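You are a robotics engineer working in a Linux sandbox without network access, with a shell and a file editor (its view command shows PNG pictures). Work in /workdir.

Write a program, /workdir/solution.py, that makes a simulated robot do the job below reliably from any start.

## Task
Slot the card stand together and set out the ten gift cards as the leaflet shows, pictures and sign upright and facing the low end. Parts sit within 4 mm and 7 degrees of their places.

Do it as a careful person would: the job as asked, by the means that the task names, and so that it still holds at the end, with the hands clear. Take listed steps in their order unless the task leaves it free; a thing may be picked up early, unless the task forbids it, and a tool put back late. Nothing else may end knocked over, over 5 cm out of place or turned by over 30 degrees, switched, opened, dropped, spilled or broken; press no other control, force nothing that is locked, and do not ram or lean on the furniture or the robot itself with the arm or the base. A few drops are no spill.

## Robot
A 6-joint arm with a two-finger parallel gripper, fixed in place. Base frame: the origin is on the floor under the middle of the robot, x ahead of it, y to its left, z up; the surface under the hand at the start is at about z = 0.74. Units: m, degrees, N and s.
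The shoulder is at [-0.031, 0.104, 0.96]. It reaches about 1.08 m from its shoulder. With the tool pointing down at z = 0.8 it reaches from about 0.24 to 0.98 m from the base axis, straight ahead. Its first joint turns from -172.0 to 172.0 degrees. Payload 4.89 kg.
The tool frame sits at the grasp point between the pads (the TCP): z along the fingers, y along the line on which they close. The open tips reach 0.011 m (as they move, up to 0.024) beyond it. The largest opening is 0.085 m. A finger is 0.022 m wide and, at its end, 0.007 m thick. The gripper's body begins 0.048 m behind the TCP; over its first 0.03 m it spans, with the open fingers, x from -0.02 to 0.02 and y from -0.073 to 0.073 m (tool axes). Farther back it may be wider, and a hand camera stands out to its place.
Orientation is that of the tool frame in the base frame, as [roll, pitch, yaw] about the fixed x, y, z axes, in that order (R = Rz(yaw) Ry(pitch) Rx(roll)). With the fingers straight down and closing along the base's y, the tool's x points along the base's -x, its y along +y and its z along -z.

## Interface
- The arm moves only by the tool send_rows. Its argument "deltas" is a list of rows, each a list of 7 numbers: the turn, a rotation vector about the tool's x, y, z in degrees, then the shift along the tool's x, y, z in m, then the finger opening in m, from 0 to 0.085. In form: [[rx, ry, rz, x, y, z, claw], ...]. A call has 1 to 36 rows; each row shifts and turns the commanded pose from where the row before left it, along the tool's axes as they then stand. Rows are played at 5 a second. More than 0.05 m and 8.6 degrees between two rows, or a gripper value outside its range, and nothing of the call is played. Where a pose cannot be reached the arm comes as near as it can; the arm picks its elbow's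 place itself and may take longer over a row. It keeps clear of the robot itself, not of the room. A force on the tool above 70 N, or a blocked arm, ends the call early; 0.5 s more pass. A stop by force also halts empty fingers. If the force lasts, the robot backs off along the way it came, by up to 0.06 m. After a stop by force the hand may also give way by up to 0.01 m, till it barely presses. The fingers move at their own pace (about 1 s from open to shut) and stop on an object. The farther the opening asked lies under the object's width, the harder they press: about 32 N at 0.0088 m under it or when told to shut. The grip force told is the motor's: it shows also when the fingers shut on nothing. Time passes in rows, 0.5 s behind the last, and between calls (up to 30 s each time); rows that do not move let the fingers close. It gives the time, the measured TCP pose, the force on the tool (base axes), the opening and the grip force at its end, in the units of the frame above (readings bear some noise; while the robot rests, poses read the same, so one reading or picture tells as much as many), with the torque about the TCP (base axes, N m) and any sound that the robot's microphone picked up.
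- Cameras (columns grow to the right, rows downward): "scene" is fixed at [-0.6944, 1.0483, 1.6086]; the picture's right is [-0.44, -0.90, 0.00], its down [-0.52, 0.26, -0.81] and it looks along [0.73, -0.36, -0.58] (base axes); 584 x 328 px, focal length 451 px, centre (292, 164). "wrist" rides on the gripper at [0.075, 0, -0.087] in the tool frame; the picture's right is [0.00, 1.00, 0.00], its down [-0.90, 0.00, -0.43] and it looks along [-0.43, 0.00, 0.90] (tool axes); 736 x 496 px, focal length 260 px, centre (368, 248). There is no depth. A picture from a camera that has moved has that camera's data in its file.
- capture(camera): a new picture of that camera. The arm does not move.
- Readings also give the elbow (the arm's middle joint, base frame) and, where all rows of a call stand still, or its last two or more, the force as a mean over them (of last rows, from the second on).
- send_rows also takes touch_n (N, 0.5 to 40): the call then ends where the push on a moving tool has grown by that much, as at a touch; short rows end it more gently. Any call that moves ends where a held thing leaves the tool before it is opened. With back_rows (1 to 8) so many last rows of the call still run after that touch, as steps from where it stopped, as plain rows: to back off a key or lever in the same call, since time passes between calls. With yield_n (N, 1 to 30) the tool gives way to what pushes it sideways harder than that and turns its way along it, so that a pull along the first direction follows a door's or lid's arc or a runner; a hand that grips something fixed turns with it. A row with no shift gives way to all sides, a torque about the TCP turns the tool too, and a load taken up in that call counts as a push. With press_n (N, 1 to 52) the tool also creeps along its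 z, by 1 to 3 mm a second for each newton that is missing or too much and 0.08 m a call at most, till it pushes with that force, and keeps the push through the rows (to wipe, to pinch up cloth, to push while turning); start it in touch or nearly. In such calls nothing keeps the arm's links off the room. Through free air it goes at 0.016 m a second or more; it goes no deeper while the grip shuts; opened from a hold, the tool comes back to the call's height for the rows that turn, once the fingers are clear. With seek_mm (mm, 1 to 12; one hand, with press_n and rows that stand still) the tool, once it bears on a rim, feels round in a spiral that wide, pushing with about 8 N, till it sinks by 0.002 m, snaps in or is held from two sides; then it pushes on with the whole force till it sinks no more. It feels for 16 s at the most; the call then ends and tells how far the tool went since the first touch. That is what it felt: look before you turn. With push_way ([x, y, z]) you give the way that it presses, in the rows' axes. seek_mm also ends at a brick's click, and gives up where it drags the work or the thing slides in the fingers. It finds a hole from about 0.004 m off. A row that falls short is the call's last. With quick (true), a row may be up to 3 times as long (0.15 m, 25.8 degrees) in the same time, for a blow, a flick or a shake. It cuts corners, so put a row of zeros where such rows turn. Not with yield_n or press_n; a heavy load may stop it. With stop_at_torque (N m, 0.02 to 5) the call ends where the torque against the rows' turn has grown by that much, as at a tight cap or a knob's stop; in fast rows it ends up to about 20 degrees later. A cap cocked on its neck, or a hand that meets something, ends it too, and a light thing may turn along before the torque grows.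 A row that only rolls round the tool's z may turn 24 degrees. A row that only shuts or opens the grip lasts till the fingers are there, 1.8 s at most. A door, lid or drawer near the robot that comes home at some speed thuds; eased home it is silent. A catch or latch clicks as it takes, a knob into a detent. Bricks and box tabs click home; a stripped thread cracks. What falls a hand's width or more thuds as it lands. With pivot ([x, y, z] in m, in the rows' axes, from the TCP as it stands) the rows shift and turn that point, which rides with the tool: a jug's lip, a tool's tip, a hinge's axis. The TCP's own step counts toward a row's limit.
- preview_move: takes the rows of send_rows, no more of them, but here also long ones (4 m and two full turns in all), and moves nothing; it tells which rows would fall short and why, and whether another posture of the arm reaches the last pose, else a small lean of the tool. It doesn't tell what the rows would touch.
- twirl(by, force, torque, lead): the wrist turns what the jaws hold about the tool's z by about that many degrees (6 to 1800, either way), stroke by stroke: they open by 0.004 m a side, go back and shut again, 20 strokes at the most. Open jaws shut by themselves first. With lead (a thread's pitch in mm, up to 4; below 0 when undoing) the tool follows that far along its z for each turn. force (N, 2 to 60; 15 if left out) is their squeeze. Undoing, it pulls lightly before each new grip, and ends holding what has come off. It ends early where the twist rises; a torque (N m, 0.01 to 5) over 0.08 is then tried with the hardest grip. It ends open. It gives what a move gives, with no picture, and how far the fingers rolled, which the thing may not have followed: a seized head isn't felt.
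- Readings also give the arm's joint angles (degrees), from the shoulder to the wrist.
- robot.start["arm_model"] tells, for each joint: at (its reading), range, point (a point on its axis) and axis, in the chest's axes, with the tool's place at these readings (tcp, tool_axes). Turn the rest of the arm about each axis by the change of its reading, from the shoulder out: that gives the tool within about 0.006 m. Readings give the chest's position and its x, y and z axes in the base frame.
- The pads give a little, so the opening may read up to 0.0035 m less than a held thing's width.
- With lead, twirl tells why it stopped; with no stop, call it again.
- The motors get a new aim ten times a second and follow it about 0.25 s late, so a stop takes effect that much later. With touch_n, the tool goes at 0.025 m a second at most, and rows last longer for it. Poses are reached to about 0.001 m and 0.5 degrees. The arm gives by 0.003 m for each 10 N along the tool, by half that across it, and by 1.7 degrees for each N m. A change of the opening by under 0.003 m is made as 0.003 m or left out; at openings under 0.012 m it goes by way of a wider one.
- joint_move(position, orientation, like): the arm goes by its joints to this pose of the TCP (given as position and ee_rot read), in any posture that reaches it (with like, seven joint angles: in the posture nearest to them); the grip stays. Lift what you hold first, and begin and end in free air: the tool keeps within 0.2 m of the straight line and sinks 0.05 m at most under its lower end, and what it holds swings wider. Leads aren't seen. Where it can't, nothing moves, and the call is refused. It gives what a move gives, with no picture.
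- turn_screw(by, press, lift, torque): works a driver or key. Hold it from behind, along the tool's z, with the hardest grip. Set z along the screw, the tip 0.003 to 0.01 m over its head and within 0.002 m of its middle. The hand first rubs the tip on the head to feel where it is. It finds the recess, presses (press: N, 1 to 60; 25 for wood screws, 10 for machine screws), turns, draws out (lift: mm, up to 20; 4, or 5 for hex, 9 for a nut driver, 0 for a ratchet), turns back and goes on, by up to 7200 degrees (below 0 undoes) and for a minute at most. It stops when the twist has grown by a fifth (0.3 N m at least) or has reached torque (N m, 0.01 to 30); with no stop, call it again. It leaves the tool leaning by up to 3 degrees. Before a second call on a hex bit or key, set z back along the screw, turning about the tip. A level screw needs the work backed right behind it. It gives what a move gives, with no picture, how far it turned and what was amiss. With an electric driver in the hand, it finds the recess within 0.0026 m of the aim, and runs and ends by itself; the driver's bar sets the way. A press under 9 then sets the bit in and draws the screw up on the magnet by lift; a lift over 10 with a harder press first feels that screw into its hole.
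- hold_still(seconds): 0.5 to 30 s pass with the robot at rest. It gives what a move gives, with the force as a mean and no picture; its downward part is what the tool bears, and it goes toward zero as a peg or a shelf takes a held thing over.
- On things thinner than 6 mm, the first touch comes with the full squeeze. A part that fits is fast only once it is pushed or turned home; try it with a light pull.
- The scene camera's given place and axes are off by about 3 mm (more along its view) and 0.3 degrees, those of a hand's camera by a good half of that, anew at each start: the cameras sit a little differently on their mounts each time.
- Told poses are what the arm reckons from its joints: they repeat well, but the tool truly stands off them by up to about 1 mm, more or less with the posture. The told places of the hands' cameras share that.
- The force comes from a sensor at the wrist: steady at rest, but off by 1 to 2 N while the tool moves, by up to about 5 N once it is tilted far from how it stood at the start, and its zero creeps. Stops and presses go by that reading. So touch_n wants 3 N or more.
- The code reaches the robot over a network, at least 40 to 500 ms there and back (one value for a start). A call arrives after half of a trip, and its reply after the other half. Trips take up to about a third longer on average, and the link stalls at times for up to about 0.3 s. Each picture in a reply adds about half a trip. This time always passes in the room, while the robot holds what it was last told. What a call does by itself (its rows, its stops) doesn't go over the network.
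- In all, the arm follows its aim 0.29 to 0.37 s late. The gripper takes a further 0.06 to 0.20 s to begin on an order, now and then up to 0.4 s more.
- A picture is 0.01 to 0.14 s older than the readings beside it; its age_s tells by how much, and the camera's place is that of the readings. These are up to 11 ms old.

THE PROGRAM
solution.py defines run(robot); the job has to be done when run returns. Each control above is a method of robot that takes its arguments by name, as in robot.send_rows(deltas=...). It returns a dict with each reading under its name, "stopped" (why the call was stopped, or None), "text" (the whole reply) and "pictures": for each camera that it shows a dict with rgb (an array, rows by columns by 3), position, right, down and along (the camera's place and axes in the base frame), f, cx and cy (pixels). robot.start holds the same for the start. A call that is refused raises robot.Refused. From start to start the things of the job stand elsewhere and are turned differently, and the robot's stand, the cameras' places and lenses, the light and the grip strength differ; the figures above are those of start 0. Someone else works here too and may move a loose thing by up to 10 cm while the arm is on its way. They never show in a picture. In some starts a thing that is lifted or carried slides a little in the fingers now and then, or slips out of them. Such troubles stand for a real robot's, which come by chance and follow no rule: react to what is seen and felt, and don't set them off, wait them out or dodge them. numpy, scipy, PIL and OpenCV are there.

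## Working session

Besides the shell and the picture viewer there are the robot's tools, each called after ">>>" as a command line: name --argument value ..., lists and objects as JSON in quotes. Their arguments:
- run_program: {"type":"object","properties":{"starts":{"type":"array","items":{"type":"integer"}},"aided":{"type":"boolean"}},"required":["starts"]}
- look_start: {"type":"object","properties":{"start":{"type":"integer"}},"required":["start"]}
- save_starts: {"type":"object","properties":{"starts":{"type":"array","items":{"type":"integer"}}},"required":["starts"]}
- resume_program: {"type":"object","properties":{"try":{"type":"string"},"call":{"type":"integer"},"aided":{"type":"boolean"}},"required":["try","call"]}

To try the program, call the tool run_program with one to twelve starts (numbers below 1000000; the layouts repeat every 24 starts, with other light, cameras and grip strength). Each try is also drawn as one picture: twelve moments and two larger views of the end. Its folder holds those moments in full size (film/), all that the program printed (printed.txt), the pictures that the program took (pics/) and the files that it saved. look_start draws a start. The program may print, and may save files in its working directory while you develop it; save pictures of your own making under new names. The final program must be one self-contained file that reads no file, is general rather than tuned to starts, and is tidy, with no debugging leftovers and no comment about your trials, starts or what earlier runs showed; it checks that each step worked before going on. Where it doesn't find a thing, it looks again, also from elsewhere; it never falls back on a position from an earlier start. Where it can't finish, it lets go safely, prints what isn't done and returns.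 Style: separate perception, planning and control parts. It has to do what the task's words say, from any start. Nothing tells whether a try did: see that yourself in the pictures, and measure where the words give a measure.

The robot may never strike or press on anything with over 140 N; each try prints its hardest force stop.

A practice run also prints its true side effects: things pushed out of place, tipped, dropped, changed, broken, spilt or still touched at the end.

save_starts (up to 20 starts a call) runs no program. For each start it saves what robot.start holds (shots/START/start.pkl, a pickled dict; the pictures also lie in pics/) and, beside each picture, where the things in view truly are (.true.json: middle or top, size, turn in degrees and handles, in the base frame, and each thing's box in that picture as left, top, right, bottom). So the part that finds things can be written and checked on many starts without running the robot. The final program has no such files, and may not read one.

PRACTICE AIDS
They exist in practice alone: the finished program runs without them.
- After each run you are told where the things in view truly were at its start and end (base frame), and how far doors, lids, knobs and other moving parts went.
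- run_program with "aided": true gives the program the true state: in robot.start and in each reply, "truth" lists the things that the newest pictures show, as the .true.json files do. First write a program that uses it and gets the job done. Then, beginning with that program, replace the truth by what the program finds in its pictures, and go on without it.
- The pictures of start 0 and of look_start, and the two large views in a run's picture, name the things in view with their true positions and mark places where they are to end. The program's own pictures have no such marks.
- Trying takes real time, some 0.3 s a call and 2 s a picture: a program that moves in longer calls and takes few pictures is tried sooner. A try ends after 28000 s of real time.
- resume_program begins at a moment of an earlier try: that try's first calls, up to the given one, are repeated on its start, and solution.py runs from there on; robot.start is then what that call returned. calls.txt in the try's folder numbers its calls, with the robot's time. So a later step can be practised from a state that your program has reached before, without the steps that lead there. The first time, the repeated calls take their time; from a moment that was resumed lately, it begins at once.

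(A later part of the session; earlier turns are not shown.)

```bash
cd /workdir && ls && wc -l src/*.py dev/*.py && cat build.sh
```

```text
__pycache__
build.sh
dev
pics
runs
sheet.py
shots
solution.py
src
src_v1
src_v2
src_v3
src_v4
start0
tab.py
view
   188 src/m1_geometry.py
   232 src/m2_kit.py
   622 src/m3_perception.py
   673 src/m4_planning.py
   107 src/m5_control.py
   639 src/m6_job.py
    88 dev/ba.py
  1758 dev/core.py
     1 dev/d1.py
    34 dev/drill.py
    19 dev/dropstat.py
    58 dev/exp1.py
    61 dev/exp2.py
    27 dev/fit1.py
    22 dev/fit2.py
    10 dev/fit3.py
    77 dev/hooks.py
    29 dev/inject.py
    13 dev/leafpos.py
    43 dev/lg.py
    50 dev/lib0.py
    21 dev/lifts.py
    10 dev/m2.py
    11 dev/miss.py
    10 dev/mont.py
     8 dev/ov.py
     1 dev/p1.py
    13 dev/plot.py
     7 dev/railstat.py
     6 dev/resume.py
     2 dev/resume_state.py
   236 dev/sim.py
     6 dev/simlog.py
    14 dev/simview.py
     1 dev/start6.py
     8 dev/sub.py
    34 dev/t_col.py
    30 dev/t_col2.py
    18 dev/t_drop.py
    19 dev/t_faces.py
    15 dev/t_false.py
    11 dev/t_found.py
    21 dev/t_hunt.py
     8 dev/t_ident.py
    24 dev/t_inhand.py
    16 dev/t_inhand2.py
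    21 dev/t_inhand3.py
    27 dev/t_lab.py
    22 dev/t_loose.py
    14 dev/t_loose2.py
    17 dev/t_meas.py
    44 dev/t_meas2.py
    19 dev/t_orient.py
     7 dev/t_ov.py
    30 dev/t_plan.py
    15 dev/t_rails.py
    38 dev/t_ret.py
    13 dev/t_tray.py
    12 dev/t_x.py
     7 dev/tail_level.py
    30 dev/tail_slips.py
    26 dev/tools.py
    28 dev/why.py
  5671 total
#!/bin/bash
# usage: build.sh [tail files...]
cd /workdir; cat src/m[1-5]*.py > dev/core.py; cat dev/core.py "$@" > solution.py; python3 -m py_compile solution.py
```

```bash
cd /workdir && cat src/m1_geometry.py src/m2_kit.py
```

```text
"""Builds the gift card stand of the leaflet and fills it.

Lengths are in mm and angles in degrees; a pose is a 4 x 4 matrix.  The kit's frame has its origin
on the middle of the base board's top, x to the right and y toward the stand's high end.
"""
import collections
import functools
import itertools
import re

import cv2
import numpy as np
from scipy.ndimage import gaussian_filter1d, map_coordinates
from scipy.optimize import linear_sum_assignment, linprog
from scipy.spatial.transform import Rotation

# ======================================================================================
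# Geometry
# ======================================================================================

X, Y, Z = np.eye(3)

# Boxes at a pose, with the colours that they show; room that is merely kept clear has none.
Solid = collections.namedtuple("Solid", "pose boxes colours")


def pose_of(rotation=np.eye(3), position=(0, 0, 0)):
    pose = np.eye(4)
    pose[:3, :3], pose[:3, 3] = rotation, position
    return pose


def shift(x=0.0, y=0.0, z=0.0):
    return pose_of(position=(x, y, z))


def turn(axis, angle):
    return twist(np.r_[0, 0, 0, axis * angle])


def twist(step):
    """The pose of six numbers: a shift and a rotation vector."""
    return pose_of(cv2.Rodrigues(np.radians(np.asarray(step[3:], float)))[0], step[:3])


def twist_of(pose):
    return np.r_[pose[:3, 3], Rotation.from_matrix(pose[:3, :3]).as_rotvec(degrees=True)]


def inverse(pose):
    return pose_of(pose[:3, :3].T, -pose[:3, :3].T @ pose[:3, 3])


def apply(pose, points):
    return np.asarray(points, float) @ pose[:3, :3].T + pose[:3, 3]


def difference(reference, pose):
    """Where a pose stands in the frame of another, as a shift and a rotation vector."""
    return twist_of(inverse(reference) @ pose)


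def raised(pose, height):
    return shift(z=height) @ pose


def heading(pose):
    """The turn about the vertical that is left of a pose when its lean is taken out."""
    return np.degrees(np.arctan2(pose[1, 0] - pose[0, 1], pose[0, 0] + pose[1, 1]))


def upright(pose):
    return shift(*pose[:3, 3]) @ turn(Z, heading(pose))


def slant(axis):
    """The angle between a unit vector and the vertical."""
    return np.degrees(np.arccos(np.clip(axis[2], -1, 1)))


def wrap(angle):
    return (angle + 180.0) % 360.0 - 180.0


def box(x, y, z):
    """An axis-parallel box from its three ranges, as its lowest and highest corner."""
    return np.sort(np.array([x, y, z], float), axis=1).T


def corners_of(boxes):
    return np.array([list(itertools.product(*block.T)) for block in boxes])


def hidden(eye, points, solids):
    """Which points are behind one of the solids, seen from eye."""
    covered = np.zeros(len(points), bool)
    for pose, boxes, colours in solids:
        if colours:
            local = inverse(pose)
            origin = apply(local, eye)
            ray = (apply(local, points) - origin)[:, None, :] + 1e-9
            near, far = (boxes[:, 0] + 0.1 - origin) / ray, (boxes[:, 1] - 0.1 - origin) / ray
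            enter, leave = np.minimum(near, far).max(2), np.maximum(near, far).min(2)
            covered |= ((enter < leave) & (enter < 1) & (leave > 0)).any(1)
    return covered


class Blocks:
    """The boxes of some solids, by their middles, axes and half sizes."""

    def __init__(self, solids):
        self.middles = np.concatenate([apply(pose, boxes.mean(1)) for pose, boxes, _ in solids])
        self.axes = np.array([pose[:3, :3] for pose, boxes, _ in solids for _ in boxes])
        self.halves = np.concatenate([(boxes[:, 1] - boxes[:, 0]) / 2 for _, boxes, _ in solids])

    def local(self, points, which):
        axes = self.axes[which]
        return np.tensordot(points, axes, (-1, 1)) - np.einsum("bi,bij->bj", self.middles[which], axes)

    def distances(self, points, which=slice(None)):
        """From each point to each of the boxes."""
        return np.linalg.norm(np.maximum(np.abs(self.local(points, which)) - self.halves[which], 0), axis=-1)

    def drops(self, points, most=60.0):
        """How far each point can sink, up to most, before it meets a box; below zero if it is inside one."""
        which = self.distances(points.mean(0)) < np.linalg.norm(np.ptp(points, axis=0)) / 2 + most
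        local, down, halves = self.local(points, which), 1e-9 - self.axes[which, 2], self.halves[which]
        near, far = (-halves - local) / down, (halves - local) / down
        enter, leave = np.minimum(near, far).max(-1), np.maximum(near, far).min(-1)
        return np.where((enter < leave) & (leave > 0), enter, most).min(-1, initial=most)

    def gaps(self, body, poses, reach=8.0):
        """From other blocks at each pose to each of the boxes, up to reach; below zero where they overlap."""
        poses = np.reshape(poses, (-1, 4, 4))
        middles = body.middles @ np.swapaxes(poses[:, :3, :3], 1, 2) + poses[:, None, :3, 3]
        radii, centre = np.linalg.norm(body.halves, axis=1) + reach, middles.mean((0, 1))
        near = np.flatnonzero(self.distances(centre) < (np.linalg.norm(middles - centre, axis=2) + radii).max())
        pose, own, other = np.nonzero(self.distances(middles, near) < radii[:, None])
        other = near[other]
        into = np.swapaxes(self.axes[other], 1, 2)
        turned, offsets = into @ poses[pose, :3, :3] @ body.axes[own], into @ (middles[pose, own] - self.middles[other])[..., None]
        edges = np.swapaxes(turned, 1, 2)
        crossed = np.cross(np.eye(3)[:, None], edges[:, None]).reshape(-1, 9, 3)
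        axes = np.concatenate([np.broadcast_to(np.eye(3), edges.shape), edges, crossed], axis=1)
        apart = (np.abs(axes @ offsets) - np.abs(axes) @ self.halves[other, :, None]
                 - np.abs(axes @ turned) @ body.halves[own, :, None])[..., 0]
        gaps = np.full((len(poses), len(self.middles)), reach)
        np.minimum.at(gaps, (pose, other), ((apart - 1e-6) / (np.linalg.norm(axes, axis=2) + 1e-9)).max(1))
        return gaps


def shifted(pose, shifts):
    """The pose moved by each of the shifts."""
    poses = np.tile(pose, (len(shifts), 1, 1))
    poses[:, :3, 3] += shifts
    return poses


def skin(solids, spacing):
    """Points all over the faces of the solids."""
    points = []
    for pose, boxes, _ in solids:
        for low, high in boxes:
            ticks = [np.linspace(a, b, int(np.ceil((b - a) / spacing)) + 1) for a, b in zip(low, high)]
            grid = np.stack(np.meshgrid(*ticks), -1).reshape(-1, 3)
            points.append(apply(pose, grid[((grid == low) | (grid == high)).any(1)]))
    return np.concatenate(points)


def tiles_of(boxes, size):
    """Tiles that cover the outside of a set of boxes: their middles, and their normals times their areas."""
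    def within(points, blocks):
        return ((points[:, None] > blocks[:, 0]) & (points[:, None] < blocks[:, 1])).all(2).any(1)

    middles, normals = [], []
    for i, block in enumerate(boxes):
        counts = np.ceil((block[1] - block[0]) / size).astype(int)
        pitch = (block[1] - block[0]) / counts
        for axis, end in itertools.product(range(3), range(2)):
            ticks = [low + (np.arange(n) + 0.5) * step for low, n, step in zip(block[0], counts, pitch)]
            ticks[axis] = [block[end, axis]]
            points, normal = np.array(list(itertools.product(*ticks))), np.eye(3)[axis] * (2 * end - 1)
            points = points[~within(points + 0.01 * normal, boxes) & ~within(points - 0.01 * normal, boxes[:i])]
            middles.append(points)
            normals.append(np.tile(normal * pitch.prod() / pitch[axis], (len(points), 1)))
    return np.concatenate(middles), np.concatenate(normals)


# ======================================================================================
# The kit: its parts, its tray and its leaflet
# ======================================================================================

class Shape:
    """A rigid body: boxes that fill it, and the edges by which it is recognised.

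    An edge is (start, end, inward, contrast).  Inward points into the face that the edge bounds;
    contrast is 1 where that face is the brighter side, -1 where it is darker, 0 if either.
    Inside the box named printed its faces may show other colours than its own.
    """

    def __init__(self, boxes, edges, printed=np.zeros((2, 3)), tile=8.0):
        self.boxes, self.edges = np.array(boxes, float), list(edges)
        self.start, self.end, self.inward, self.contrast = (
            np.array([edge[i] for edge in edges], float) for i in range(4))
        self.tiles, self.normals = tiles_of(self.boxes, tile)
        self.plain = ~((self.tiles > printed[0]) & (self.tiles < printed[1])).all(1)
        self.middle = np.average(self.tiles, axis=0, weights=np.linalg.norm(self.normals, axis=1))
        body = [Solid(np.eye(4), self.boxes, ())]
        self.blocks, self.skin = Blocks(body), skin(body, 6.0)
        self.thickness = np.ptp(self.skin[:, 1])

    def turned(self, axis, angle):
        """A turn about its middle."""
        return shift(*self.middle) @ turn(axis, angle) @ shift(*-self.middle)

    def flips(self):
        return [np.eye(4), *(self.turned(axis, 180) for axis in (X, Y, Z))]


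def outline(corners, normal, contrast):
    """The edges of a face whose corners run anticlockwise about its normal."""
    corners = np.array(corners, float)
    return [(a, b, np.cross(normal, b - a) / np.linalg.norm(b - a), contrast)
            for a, b in zip(corners, np.roll(corners, -1, axis=0))]


def rectangle(x, y, z, length, width, contrast):
    corners = [(x + i * length / 2, y + j * width / 2, z) for i, j in ((-1, -1), (1, -1), (1, 1), (-1, 1))]
    return outline(corners, Z, contrast)


def plate_edges(profile, thickness):
    """The edges of a plate that stands in the x-z plane."""
    front = np.array([(x, -thickness / 2, z) for x, z in profile])
    back = front + Y * thickness
    across = [(a, b, Z, 0) for a, b in zip(front, back)]
    return outline(front, -Y, 0) + outline(back[::-1], Y, 0) + across


def plain_plate(width, thickness, height, **options):
    profile = [(-width / 2, 0), (width / 2, 0), (width / 2, height), (-width / 2, height)]
    return Shape([box((-width / 2, width / 2), (-thickness / 2, thickness / 2), (0, height))],
                 plate_edges(profile, thickness), **options)


PLATE = 6.0                         # thickness of the sides and the sign
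SIDE_X, SIDE_Y, SIGN_Y = 100.0, 11.0, -74.0     # the board's slots
SLACK = 0.6                         # between a wooden part and each wall of its slot
TAB_LENGTH, TAB_DEPTH = 90.0, 8.5
STEPS = ((-47.0, 18.0), (0.0, 60.0), (47.0, 102.0))     # middle and height of each step
NOTCH_WIDTH, NOTCH_DEPTH = 25.0, 6.0                    # in each step
RAIL_LENGTH, RAIL_WIDTH, RAIL_HEIGHT, RAIL_NOTCH = 286.0, 24.0, 20.0, 4.0
SLOT_PITCH, SLOT_LENGTH, SLOT_MOUTH, SLOT_DEPTH = 69.0, 66.0, 5.5, 13.0
SOCKET_X, SOCKET_WIDTH, SOCKET_DEPTH = 127.0, 8.8, 13.0
CARD_WIDTH, CARD_THICKNESS, CARD_HEIGHT = 64.0, 2.0, 89.0
SIGN_LENGTH, SIGN_HEIGHT, SIGN_DEPTH = 160.0, 34.0, 9.0
STEM, WINGSPAN = 7.8, 43.0      # of a butterfly
MAT_Z, TABLE_Z = -12.0, -27.0
MAT_X, MAT_Y = (-393.0, 393.0), (-212.0, 94.0)
SURFACE_HEIGHT = 740.0              # the table's top in the base frame, roughly


def board_shape():
    edges = rectangle(0, 0, 0, 250, 172, 1) + rectangle(0, SIGN_Y, 0, 161.3, 7.2, -1)
    for x in (-SIDE_X, SIDE_X):
        edges += rectangle(x, SIDE_Y, 0, 7.1, 91.3, -1)
    return Shape([box((-125, 125), (-86, 86), (MAT_Z, 0))], edges, tile=20.0)


def side_shape():
    """Origin in the middle of the shoulder over the tab, x toward the high end."""
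    ends, half = (-70.0, -23.3, 23.3, 70.0), PLATE / 2
    boxes = [box((-TAB_LENGTH / 2, TAB_LENGTH / 2), (-half, half), (-TAB_DEPTH, 1))]
    top = []
    for (middle, height), low, high in zip(STEPS, ends, ends[1:]):
        left, right, floor = middle - NOTCH_WIDTH / 2, middle + NOTCH_WIDTH / 2, height - NOTCH_DEPTH
        top += [(low, height), (left, height), (left, floor), (right, floor), (right, height), (high, height)]
        boxes += [box((low, ends[-1]), (-half, half), (0, floor)), box((low, left), (-half, half), (0, height)),
                  box((right, ends[-1]), (-half, half), (0, height))]
    tab = TAB_LENGTH / 2
    bottom = [(ends[0], 0), (-tab, 0), (-tab, -TAB_DEPTH), (tab, -TAB_DEPTH), (tab, 0), (ends[-1], 0)]
    return Shape(boxes, plate_edges(bottom + top[::-1], PLATE))


def slot_places(count):
    return (np.arange(count) - (count - 1) / 2) * SLOT_PITCH


def rail_shape(slots, sockets):
    """Origin in the middle of the top face, x along the rail."""
    edges = rectangle(0, 0, 0, RAIL_LENGTH, RAIL_WIDTH, 1)
    for x in slot_places(slots):
        edges += rectangle(x, 0, 0, SLOT_LENGTH, SLOT_MOUTH, -1)
    for x in (-SOCKET_X, SOCKET_X) if sockets else ():
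        edges += rectangle(x, 0, 0, SOCKET_WIDTH, SOCKET_WIDTH, -1)
    half_length, half_width = RAIL_LENGTH / 2, RAIL_WIDTH / 2
    return Shape([box((-half_length, half_length), (-half_width, half_width), (-RAIL_HEIGHT, 0))], edges, tile=12.0)


def topper_shape():
    """Origin under the stem, the wings along x."""
    wing = [(4, 56.5), (7, 53.7), (10.5, 52.8), (14.5, 54.5), (17.2, 59), (17.4, 64), (15.7, 69), (20.3, 77.5),
            (21.7, 82.5), (20, 87), (16.5, 88.5), (10, 85.8), (5, 80.5), (1.5, 75)]
    stem = plain_plate(STEM, STEM, 64.5)
    wings = plate_edges(wing + [(-x, z) for x, z in wing[::-1]], PLATE)
    half = PLATE / 2
    boxes = [stem.boxes[0], box((-15.5, 15.5), (-half, half), (56.5, 75))]
    boxes += [box((8 * side, 19.5 * side), (-half, half), (76, 84)) for side in (-1, 1)]
    return Shape(boxes, stem.edges + [edge for edge in wings[:-2 * len(wing)] if edge[0][0] * edge[1][0] > 0], tile=5.0)


BOARD, SIDE, TOPPER = board_shape(), side_shape(), topper_shape()
CARD = plain_plate(CARD_WIDTH, CARD_THICKNESS, CARD_HEIGHT, printed=box((-26, 26), (-2, 2), (8, 82)))
BLANK_SIGN = plain_plate(SIGN_LENGTH, PLATE, SIGN_HEIGHT)
# The sign is measured by its white label, which outshines the top edge next to it.
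SIGN = Shape(BLANK_SIGN.boxes, [
    *outline([(x, -PLATE / 2, z) for x, z in ((-75, 11.5), (75, 11.5), (75, 31.5), (-75, 31.5))], -Y, 1),
    *(edge for edge in BLANK_SIGN.edges if not all(end[1] < 0 < end[2] for end in edge[:2]))])
RAIL_HOLES = {"socket rail": (3, True), "four slot rail": (4, False), "three slot rail": (3, False)}
RAILS = {name: rail_shape(*holes) for name, holes in RAIL_HOLES.items()}
BLANK_RAIL = Shape(RAILS["socket rail"].boxes, [
    (a - Z * RAIL_HEIGHT, b - Z * RAIL_HEIGHT, *rest)
    for a, b, *rest in plain_plate(RAIL_LENGTH, RAIL_WIDTH, RAIL_HEIGHT).edges], tile=12.0)

# The tray's holders, as the poses of the parts that stand in them.
SIDE_HOLDERS = (shift(-88, -164.5, 0), shift(88, -164.5, 0) @ turn(Z, 180))
HOLDER_DEPTH = 9.0
CARD_HOLDERS = tuple(shift(x, -183 + 62 * row, -HOLDER_DEPTH) for x in (-235, -335) for row in range(5))
TOPPER_HOLDERS = (shift(368.6, 11, -HOLDER_DEPTH), shift(368.6, 72, -HOLDER_DEPTH))
SIGN_HOLDER = shift(370, -121.7, -HOLDER_DEPTH) @ turn(Z, -90)
# Where a part can be laid down, as x, y, z and the turn about z.
ON_SIDE_HOLDERS = tuple((x, -167, 0, yaw) for yaw in (0, 90) for x in (-88, 88))
ON_CARD_HOLDERS = tuple((x, -165, 0, 90) for x in (-215, -285))
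ON_MAT = tuple((x, -60, MAT_Z, yaw) for yaw in (90, -90) for x in (255, 200, 311))

# Colours by their hue: the logarithms of red over green and of blue over green.
HUES = {"blue": (-0.31, 0.24), "green": (-0.21, -0.30), "red": (0.75, -0.12), "orange": (0.44, -0.61),
        "teal": (-0.64, -0.04), "purple": (0.22, 0.38), "pink": (0.29, 0.08), "yellow": (0.12, -0.70),
        "white": (0.02, -0.02), "black": (0.05, -0.04), "mat": (-0.18, -0.02), "wood": (0.12, -0.25),
        "brown": (0.34, -0.42)}
ANY, WOOD, PRINT = tuple(HUES), ("wood",), ("white", "pink", "wood")
BACKGROUND = ("white", "wood", "brown", "mat")
BOARD_COLOUR = np.array([0.98, 0.85, 0.665])

FIXTURES = (
    ([box(MAT_X, MAT_Y, (TABLE_Z, MAT_Z))], ("mat",)),
    ([box((MAT_X[0] - 6, MAT_X[1] + 6), (MAT_Y[0] - 6, MAT_Y[1] + 6), (TABLE_Z, MAT_Z - 0.01))], ("wood", "brown")),
    ([box((-135, 135), (-20, 20), (MAT_Z, -2)), box((-20, 20), (-96, 96), (MAT_Z, -2))], ("red", "pink")),
    ([box((358, 382), (-210, -32), (MAT_Z, 0))]
     + [box((x - 54, x + 54), (-177, -152), (MAT_Z, 0)) for x in (-88, 88)]
     + [box((-378, -193), (y - 10, y + 10), (MAT_Z, 0)) for y in range(-183, 66, 62)]
     + [box((356, 381), (y - 12.5, y + 12.5), (MAT_Z, 4)) for y in (11, 72)], WOOD),
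    ([box((-520, 440), (-243, 115), (-60, TABLE_Z))], ("white",)),
    ([box((-900, 600), (-250, 500), (-60, TABLE_Z - 0.01))], BACKGROUND),
    # The room of the leaflet, which leans behind the tray.
    ([box((-320, 320), (y, y + 30), (TABLE_Z, TABLE_Z + 1.1 * (y - 100))) for y in range(130, 400, 30)], ()))
GROUND = np.array([FIXTURES[0][0][0], FIXTURES[5][0][0]])
WALL_X = 590.0


def is_over_table(places):
    x, y = places[..., 0], places[..., 1]
    return (x > -560) & (x < 460) & (y > -260) & (y < 230)


def fixtures(kit):
    return [Solid(kit, np.array(boxes), colours) for boxes, colours in FIXTURES]


# The leaflet's steps 3 to 8: the rails from the top step down, and their cards from left to right.
LEAFLET = (("socket rail", ("red", "black", "white")),
           ("four slot rail", ("blue", "purple", "orange", "teal")),
           ("three slot rail", ("pink", "green", "yellow")))
CARD_COLOURS = [colour for _, colours in LEAFLET for colour in colours]


# ======================================================================================
# The gripper
# ======================================================================================

FINGERS_DOWN = turn(X, 180)
CAMERA = Solid(np.eye(4), box((38, 100), (-22, 22), (-125, -75))[None], ())


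def tip_reach(opening):
    """How far the finger tips stand beyond the TCP."""
    return np.sqrt(57.5 ** 2 - (opening / 2 - 5.5) ** 2) - 33.3


def link(start, end, half_width, radius):
    """A bar of the finger linkage between two joints (y, z)."""
    run = np.subtract(end, start)
    pose = shift(0, *start) @ turn(X, np.degrees(np.arctan2(run[1], run[0])))
    return pose, box((-half_width, half_width), (-radius, np.linalg.norm(run) + radius), (-radius, radius))[None]


def gripper_solids(tool, opening):
    face, tip = opening / 2, tip_reach(opening)
    swing = np.arcsin((face - 5.5) / 57.5)
    elbow = (30.6 + 31.7 * np.cos(0.58 - swing), -83.5 + 31.7 * np.sin(0.58 - swing))
    finger = [(np.eye(4), np.array([box((-11, 11), (face, face + 7.5), (tip - 38, tip)),
                                    box((-8, 8), (face, face + 14), (tip - 48, tip - 6))])),
              link((face + 7.5, tip - 44), (13, -77), 19.5, 6.5),
              link((face + 25.5, tip - 51), elbow, 14, 5.5), link(elbow, (30, -83), 8, 8)]
    body = np.array([box((-20, 20), (-24, 24), (-70, -48)), box((-38, 38), (-42, 42), (-240, -66))])
    fingers = [Solid(tool @ turn(Z, angle) @ pose, boxes, ANY) for angle in (0, 180) for pose, boxes in finger]
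    return [*fingers, Solid(tool, body, ANY)]


@functools.lru_cache(maxsize=None)
def hand_blocks(opening):
    """The gripper and its camera, in the tool's frame."""
    return Blocks([*gripper_solids(np.eye(4), opening), CAMERA])


@functools.lru_cache(maxsize=None)
def hand_points(opening):
    return skin([*gripper_solids(np.eye(4), opening), CAMERA], 7.0)
```

```bash
cd /workdir && sed -n 1,330p src/m3_perception.py
```

```text
# ======================================================================================
# Perception: cameras and the fitting of shapes to pictures
# ======================================================================================

LINEAR_LIGHT = (np.arange(256, dtype=np.float32) / 255) ** 2.2


def white_of(rgb):
    """The colour of white in a picture: that of its bright, nearly grey parts."""
    colours = rgb[::3, ::3].reshape(-1, 3).astype(np.float32) + 1
    greyish = colours[(colours.min(1) > 0.78 * colours.max(1)) & (colours.min(1) > 70)]
    if len(greyish) < 200:
        return np.full(3, np.percentile(colours, 90))
    return np.median(greyish[greyish.sum(1) >= np.percentile(greyish.sum(1), 40)], axis=0)


def bits_of(colours):
    return sum(1 << ANY.index(colour) for colour in set(colours))


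class View:
    """A picture with its camera's pose; for the hand's camera also the tool's pose and opening."""

    def __init__(self, picture, tool=None, opening=None, white=None):
        self.rgb = np.ascontiguousarray(picture["rgb"][..., :3], np.uint8)
        axes = np.stack([picture["right"], picture["down"], picture["along"]], axis=1)
        self.camera = pose_of(Rotation.from_matrix(axes).as_matrix(), np.array(picture["position"]) * 1000)
        self.focal, self.centre = picture["f"], np.array([picture["cx"], picture["cy"]]) - 0.5
        self.tool, self.opening = tool, opening
        self.white = white_of(self.rgb) if white is None else white

    def gripper(self):
        """The gripper as far as it may hide things, with a margin."""
        solids = gripper_solids(self.tool, self.opening) if self.tool is not None else []
        return [solid._replace(boxes=solid.boxes + [[-1.5], [1.5]]) for solid in solids]

    def project(self, points, camera=None):
        """The pixels and depths of points of the base frame."""
        local = apply(inverse(self.camera if camera is None else camera), points)
        depth = local[..., 2]
        return self.focal * local[..., :2] / np.maximum(depth, 1.0)[..., None] + self.centre, depth

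    def shows(self, points, solids=(), margin=6):
        """Which points lie in the picture, with neither the gripper nor the solids in front."""
        pixels, depth = self.project(points)
        seen = (depth > 20) & (pixels > margin).all(-1) & (pixels < 2 * self.centre - margin).all(-1)
        seen[seen] = ~hidden(self.camera[:3, 3], points[seen], [*solids, *self.gripper()])
        return seen

    def colours(self, pixels):
        """The picture between its pixels, in linear light."""
        light = LINEAR_LIGHT[self.rgb]
        where = [pixels[..., 1], pixels[..., 0]]
        return np.stack([map_coordinates(light[..., c], where, order=1, mode="nearest") for c in range(3)], -1)

    def shades(self, points):
        """The colours seen at points of the base frame, with white as 1."""
        return self.colours(self.project(points)[0]) ** (1 / 2.2) * 255 / self.white

    def hues(self):
        """The nearest of the kit's colours at every second pixel, as a bit."""
        shade = np.log(cv2.GaussianBlur(self.rgb, (0, 0), 0.7)[::2, ::2] / self.white + 0.03)
        hue = shade[..., None, [0, 2]] - shade[..., None, [1]]
        distance = np.linalg.norm(hue - np.array(list(HUES.values())), axis=-1)
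        dark = shade.mean(-1) < np.log(0.36)
        distance[dark, ANY.index("white")] = distance[~dark, ANY.index("black")] = np.inf
        return 1 << distance.argmin(-1)

    def render(self, solids):
        """The depth and the colour bits that the solids and the gripper give to every second pixel."""
        rows, columns = self.hues.shape
        pixels = np.stack(np.meshgrid(np.arange(columns), np.arange(rows)), -1) * 2
        rays = np.dstack([(pixels - self.centre) / self.focal, np.ones((rows, columns))])
        depths, expected = np.full((rows, columns), np.inf), np.full((rows, columns), bits_of(BACKGROUND))
        for pose, boxes, colours in [*solids, *self.gripper()]:
            local = inverse(pose) @ self.camera
            for block, corners, depth in zip(boxes, *self.project(apply(pose, corners_of(boxes)))):
                if not colours or depth.max() < 1:
                    continue
                low, high = np.clip([corners.min(0) / 2, corners.max(0) / 2 + 2], 0, 9999).astype(int)
                window = np.s_[low[1]:high[1], low[0]:high[0]] if depth.min() > 1 else np.s_[:, :]
                ray = rays[window] @ local[:3, :3].T + 1e-9
                near, far = (block[0] - local[:3, 3]) / ray, (block[1] - local[:3, 3]) / ray
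                enter, leave = np.minimum(near, far).max(-1), np.maximum(near, far).min(-1)
                hit = (enter < leave) & (enter > 0) & (enter < depths[window])
                depths[window][hit], expected[window][hit] = enter[hit], bits_of(colours)
        return depths, expected

    def plan(self, frame, x_range, y_range, cell):
        """The picture redrawn on the x-y plane of a frame, and which of its cells are in sight."""
        x, y = np.meshgrid(np.arange(*x_range, cell), np.arange(*y_range, cell))
        points = apply(frame, np.stack([x, y, np.zeros_like(x)], -1))
        pixels = self.project(points)[0].astype(np.float32)
        image = cv2.remap(self.rgb, pixels[..., 0], pixels[..., 1], cv2.INTER_LINEAR).astype(np.float32)
        coarse = points[::4, ::4]
        seen = self.shows(coarse.reshape(-1, 3), margin=2).reshape(coarse.shape[:2]).astype(np.uint8)
        seen = cv2.resize(cv2.erode(seen, np.ones((3, 3))), None, fx=4, fy=4, interpolation=cv2.INTER_NEAREST)
        return image, seen[:x.shape[0], :x.shape[1]] > 0


class EdgeMarks:
    """Points along those edges of a shape that a view should show."""

    def __init__(self, view, shape, pose, solids, spacing=6.0):
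        length = np.linalg.norm(shape.end - shape.start, axis=1)
        depth = np.maximum(view.project(apply(pose, (shape.start + shape.end) / 2))[1], 80)
        counts = np.maximum(np.round(length * view.focal / depth / spacing), 1).astype(int)
        edge = np.repeat(np.arange(len(counts)), counts)
        share = np.concatenate([(np.arange(n) + 0.5) / n for n in counts])
        run = (shape.end - shape.start)[edge] / length[edge, None]
        points = shape.start[edge] + run * (share * length[edge])[:, None]
        pixels = view.project(apply(pose, points))[0]
        along = view.project(apply(pose, points + run))[0] - pixels
        scale = np.linalg.norm(along, axis=1) + 1e-9
        across = np.stack([along[:, 1], -along[:, 0]], 1) / scale[:, None]
        inward = view.project(apply(pose, points + shape.inward[edge]))[0] - pixels
        across *= np.where((across * inward).sum(1) < 0, -1, 1)[:, None]
        keep = np.minimum(share, 1 - share) * length[edge] * scale > 1.5
        keep &= view.shows(apply(pose, points), [*solids, Solid(pose, shape.boxes, ANY)])
        self.view, self.edge, self.points, self.pixels = view, edge[keep], points[keep], pixels[keep]
        self.across, self.contrast = across[keep], shape.contrast[edge][keep]
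        self.axis = np.abs(run[keep]).argmax(1)

    def match(self, reach):
        """Finds, within reach pixels across each edge, the step in the picture that it belongs to."""
        offsets = np.arange(-reach - 2, reach + 2.01, 0.25)
        along = self.across[:, ::-1] * (1, -1)
        probes = (self.pixels[:, None, None] + self.across[:, None, None] * offsets[:, None, None]
                  + along[:, None, None] * np.array([-1.0, 0.0, 1.0])[:, None])
        profile = self.view.colours(probes).mean(2)
        slope = gaussian_filter1d(profile, 2.5, axis=1, order=1) * 4
        steepness = np.linalg.norm(slope, axis=2)
        steepness *= self.contrast[:, None] * slope[..., 0] >= 0
        level = np.linalg.norm(gaussian_filter1d(profile, 4, axis=1), axis=2)
        strength = (steepness / (level + 0.03))[:, 1:-1]
        peak = (steepness[:, 1:-1] >= steepness[:, :-2]) & (steepness[:, 1:-1] > steepness[:, 2:])
        peak &= (np.abs(offsets[1:-1]) <= reach) & (strength > 0.05)
        merit = peak * np.sqrt(strength) * np.exp(-0.5 * (offsets[1:-1] / (0.7 * reach)) ** 2)
        best, rows = merit.argmax(1) + 1, np.arange(len(merit))
        before, at, after = (steepness[rows, best + i] for i in (-1, 0, 1))
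        offset = offsets[best] + 0.125 * (before - after) / np.minimum(before - 2 * at + after, -1e-9)
        self.found = merit.any(1)
        self.target = self.pixels + self.across * np.where(self.found, offset, 0)[:, None]
        return self

    def misfit(self, pose, camera=None):
        """How far, in pixels, each point of the shape at this pose is from its matched step."""
        pixels = self.view.project(apply(pose, self.points), camera)[0]
        return np.where(self.found, ((pixels - self.target) * self.across).sum(1), 9.0)


def robust_solve(misfit, start, spread, tolerance):
    """Gauss-Newton on pixel misfits, with a prior of the given spread around zero on each unknown."""
    values, noise = np.array(start, float), 0.5
    for _ in range(6):
        residual = misfit(values)
        jacobian = np.stack([(misfit(values + 0.01 * e) - residual) / 0.01 for e in np.eye(len(values))], 1)
        weighted = jacobian.T / (1 + (residual / tolerance) ** 2) / noise ** 2
        normal = weighted @ jacobian + np.diag(1 / spread ** 2)
        values -= np.linalg.solve(normal, weighted @ residual + values / spread ** 2)
    return values


class Fit:
    """A shape's pose as found in pictures.

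    Of its count of edge points, share is the part that bears it out, and support that in the worst direction.
    """

    def __init__(self, pose, marks):
        self.pose, self.marks = pose, marks
        agree = np.concatenate([np.abs(m.misfit(pose)) < 0.9 for m in marks])
        axis = np.concatenate([m.axis for m in marks])
        groups = [agree[axis == i] for i in range(3)]
        self.support = min((group.mean() for group in groups if len(group) >= 7), default=0.0)
        self.count, self.share = len(agree), agree.mean() if len(agree) >= 12 else 0.0


def fit_shape(views, shape, guess, spread, solids=(), reaches=(5, 3, 2, 2), start=None, pivot=(0, 0, 0)):
    """Moves a shape from the guess (or from start) until its edges lie on those of the pictures.

    spread tells how far off the guess may be, along and about the shape's axes through pivot.
    """
    base, back = guess @ shift(*pivot), shift(*-np.array(pivot, float))
    values = np.zeros(6) if start is None else difference(base, start @ shift(*pivot))
    for reach in reaches:
        marks = [EdgeMarks(view, shape, base @ twist(values) @ back, solids).match(reach) for view in views]
        values = robust_solve(lambda v: np.concatenate([m.misfit(base @ twist(v) @ back) for m in marks]),
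                              values, np.array(spread, float), reach / 5)
    return Fit(base @ twist(values) @ back, marks)


def edge_contrast(view, shape, guess, moves, solids=(), blur=1.2):
    """How much contrast the shape's edges meet at each of the poses guess @ move."""
    marks = EdgeMarks(view, shape, guess, solids, spacing=8.0)
    if len(marks.points) < 8:
        return np.zeros(len(moves))
    image = cv2.GaussianBlur(np.log(view.rgb + np.float32(25)), (0, 0), blur)
    slope_x, slope_y = (cv2.Sobel(image, cv2.CV_32F, i, 1 - i) * blur / 8 for i in (1, 0))
    scores = []
    for move in moves:
        pixels = view.project(apply(guess @ move, marks.points))[0]
        column, row = np.clip(np.round(pixels), 0, 2 * view.centre - 1).astype(int).T
        slope = slope_x[row, column] * marks.across[:, :1] + slope_y[row, column] * marks.across[:, 1:]
        steepness = np.linalg.norm(slope, axis=1) * (marks.contrast * slope[:, 0] >= 0)
        scores.append(np.mean(steepness / (steepness + 0.12)))
    return np.array(scores)


def search_shape(view, shape, guess, moves, solids=(), blur=1.2):
    return guess @ moves[edge_contrast(view, shape, guess, moves, solids, blur).argmax()]


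def grid_of_moves(pivot=(0, 0, 0), **ranges):
    """All combinations of shifts x, y, z and turns rx, ry, rz, each given as (limit, step)."""
    ticks = [np.arange(-ranges[k][0], ranges[k][0] + 1e-6, ranges[k][1]) if k in ranges else [0.0]
             for k in ("x", "y", "z", "rx", "ry", "rz")]
    there = shift(*pivot)
    back = inverse(there)
    return [there @ twist(step) @ back for step in itertools.product(*ticks)]


def calibrate(views, board, solids):
    """The board's pose and the error of the hand camera's mount, from views at several angles."""
    told = [view.camera for view in views]
    spread = np.array([20, 20, 20, 0.02, 0.02, 5, 1.5, 1.5, 2.0, 0.2, 0.2, 0.2])
    values = np.zeros(12)
    for reach in (7, 5, 3, 2, 2):
        marks = [EdgeMarks(view, BOARD, board @ twist(values[:6]), solids).match(reach) for view in views]

        def misfit(v):
            return np.concatenate([m.misfit(board @ twist(v[:6]), camera @ twist(v[6:]))
                                   for m, camera in zip(marks, told)])

        values = robust_solve(misfit, values, spread, reach / 5)
        for view, camera in zip(views, told):
            view.camera = camera @ twist(values[6:])
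    return Fit(board @ twist(values[:6]), marks), twist(values[6:])


# ======================================================================================
# Perception: finding things without a good guess
# ======================================================================================

EDGE_WORTH = 8.0        # a millimetre of edge tells as much as so many square millimetres of colour


def match_turned(image, template, anchor, angles):
    """Correlates an image with a template at each angle: the best score and angle of each cell.

    anchor is the template's cell (column, row) that the result refers to.
    """
    radius = int(np.hypot(*np.maximum(anchor, np.subtract(template.shape[::-1], anchor)))) + 1
    best, best_angle = np.full(image.shape, -np.inf, np.float32), np.zeros(image.shape)
    for angle in angles:
        matrix = cv2.getRotationMatrix2D(tuple(map(float, anchor)), -float(angle), 1.0)
        matrix[:, 2] += radius - np.array(anchor)
        kernel = cv2.warpAffine(template, matrix, (2 * radius + 1, 2 * radius + 1))
        score = cv2.filter2D(image, -1, kernel, borderType=cv2.BORDER_CONSTANT)
        best_angle[score > best] = angle
        best = np.maximum(best, score)
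    return best, best_angle


def find_tray(views):
    """The kit's frame, roughly, from the green mat with the board on it; and how well it matches."""
    cell, extent = 6.0, (-1200.0, 1200.0)
    level = shift(z=SURFACE_HEIGHT - TABLE_Z + MAT_Z)
    votes, counts = 0.0, 0.0
    for view in views:
        image, seen = view.plan(level, extent, extent, cell)
        red, green, blue = np.moveaxis(image / view.white + 0.02, -1, 0)
        mat = (green > 1.08 * red) & (blue < 1.08 * green) & (blue > 0.95 * red) & (green > 0.2)
        votes, counts = votes + np.where(mat, 1.0, -0.2) * seen, counts + seen
    x, y = np.meshgrid(np.arange(-450, 451, cell), np.arange(-258, 145, cell))
    on_mat = (x > MAT_X[0]) & (x < MAT_X[1]) & (y > MAT_Y[0]) & (y < MAT_Y[1])
    on_board = (np.abs(x) < 125) & (np.abs(y) < 86)
    template = np.where(on_board, -2.0, np.where(on_mat, 1.0, -1.0)).astype(np.float32)
    template = (template - template.mean()) / (on_mat & ~on_board).sum()
    image = (votes / np.maximum(counts, 1)).astype(np.float32)
    score, angle = match_turned(image, template, (450 / cell, 258 / cell), np.arange(0, 360, 3))
    row, column = np.unravel_index(score.argmax(), score.shape)
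    origin = shift(extent[0] + column * cell, extent[0] + row * cell, SURFACE_HEIGHT - TABLE_Z)
    return origin @ turn(Z, angle[row, column]), score.max()


def find_board(view, guess):
    coarse = search_shape(view, BOARD, guess, grid_of_moves(x=(36, 4), y=(36, 4), rz=(6, 1.5)), blur=2.5)
    return fit_shape([view], BOARD, coarse, (10, 10, 10, 0.05, 0.05, 3), reaches=(8, 5, 3, 2))


def is_wood(colours):
    """Which colours, with white as 1, are those of the pale wood's lit faces."""
    red, green, blue = np.moveaxis(colours + 0.02, -1, 0)
    return (red > 1.25 * blue) & (red > green) & (red < 1.5 * green) & (red > 0.4)


def read_rail(view, pose, names, solids):
    """Which rail lies along the pose's x axis, and where: the best (agreement, name, pose).

    The rails are told apart by the dark slots and sockets on their middle line.
    """
    along = np.arange(-260.0, 260.1)
    points = apply(pose, [[(x, y, 0) for y in (-8.5, -1.5, 0.0, 1.5, 8.5)] for x in along])
    seen = view.shows(points.reshape(-1, 3), solids).reshape(-1, 5).all(1)
    colours = view.shades(points)
    wood, light = is_wood(colours[:, [0, 4]]).mean(1), colours.sum(-1)
    dimming = 1 - light[:, 1:4].min(1) / (light[:, [0, 4]].min(1) + 0.01)
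    dark, black = np.clip((dimming - 0.03) / 0.2, 0, 1), np.clip((dimming - 0.15) / 0.3, 0, 1)
    x = np.abs(np.arange(-160.0, 160.1))
    inside, best = x < RAIL_LENGTH / 2, (0.0, None, pose)
    for name in names:
        slots, sockets = RAIL_HOLES[name]
        slot = (np.abs(x[:, None] - slot_places(slots)) < SLOT_LENGTH / 2).any(1)
        socket = sockets & (np.abs(x - SOCKET_X) < SOCKET_WIDTH / 2)
        wrong = sum(np.correlate(found * seen, expected * 1.0) for found, expected in (
            (1 - wood, inside), (wood, ~inside), (1 - dark, slot), (1 - black, socket), (black, inside & ~slot & ~socket)))
        visible = np.correlate(seen * 1.0, np.ones_like(x))
        agreement = (1 - wrong / np.maximum(visible, 1)) * (visible > 200)
        place = agreement.argmax()
        best = max(best, (agreement[place], name, pose @ shift(place - 100.0)), key=lambda entry: entry[0])
    return best


def find_rails(view, kit, names, solids):
    """The poses of the rails that lie on the mat in a view, by name."""
    cell, x_range, y_range = 3.0, (-450.0, 600.0), (-420.0, 270.0)
    level = kit @ shift(z=MAT_Z + RAIL_HEIGHT)
    image, seen = view.plan(level, x_range, y_range, cell)
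```

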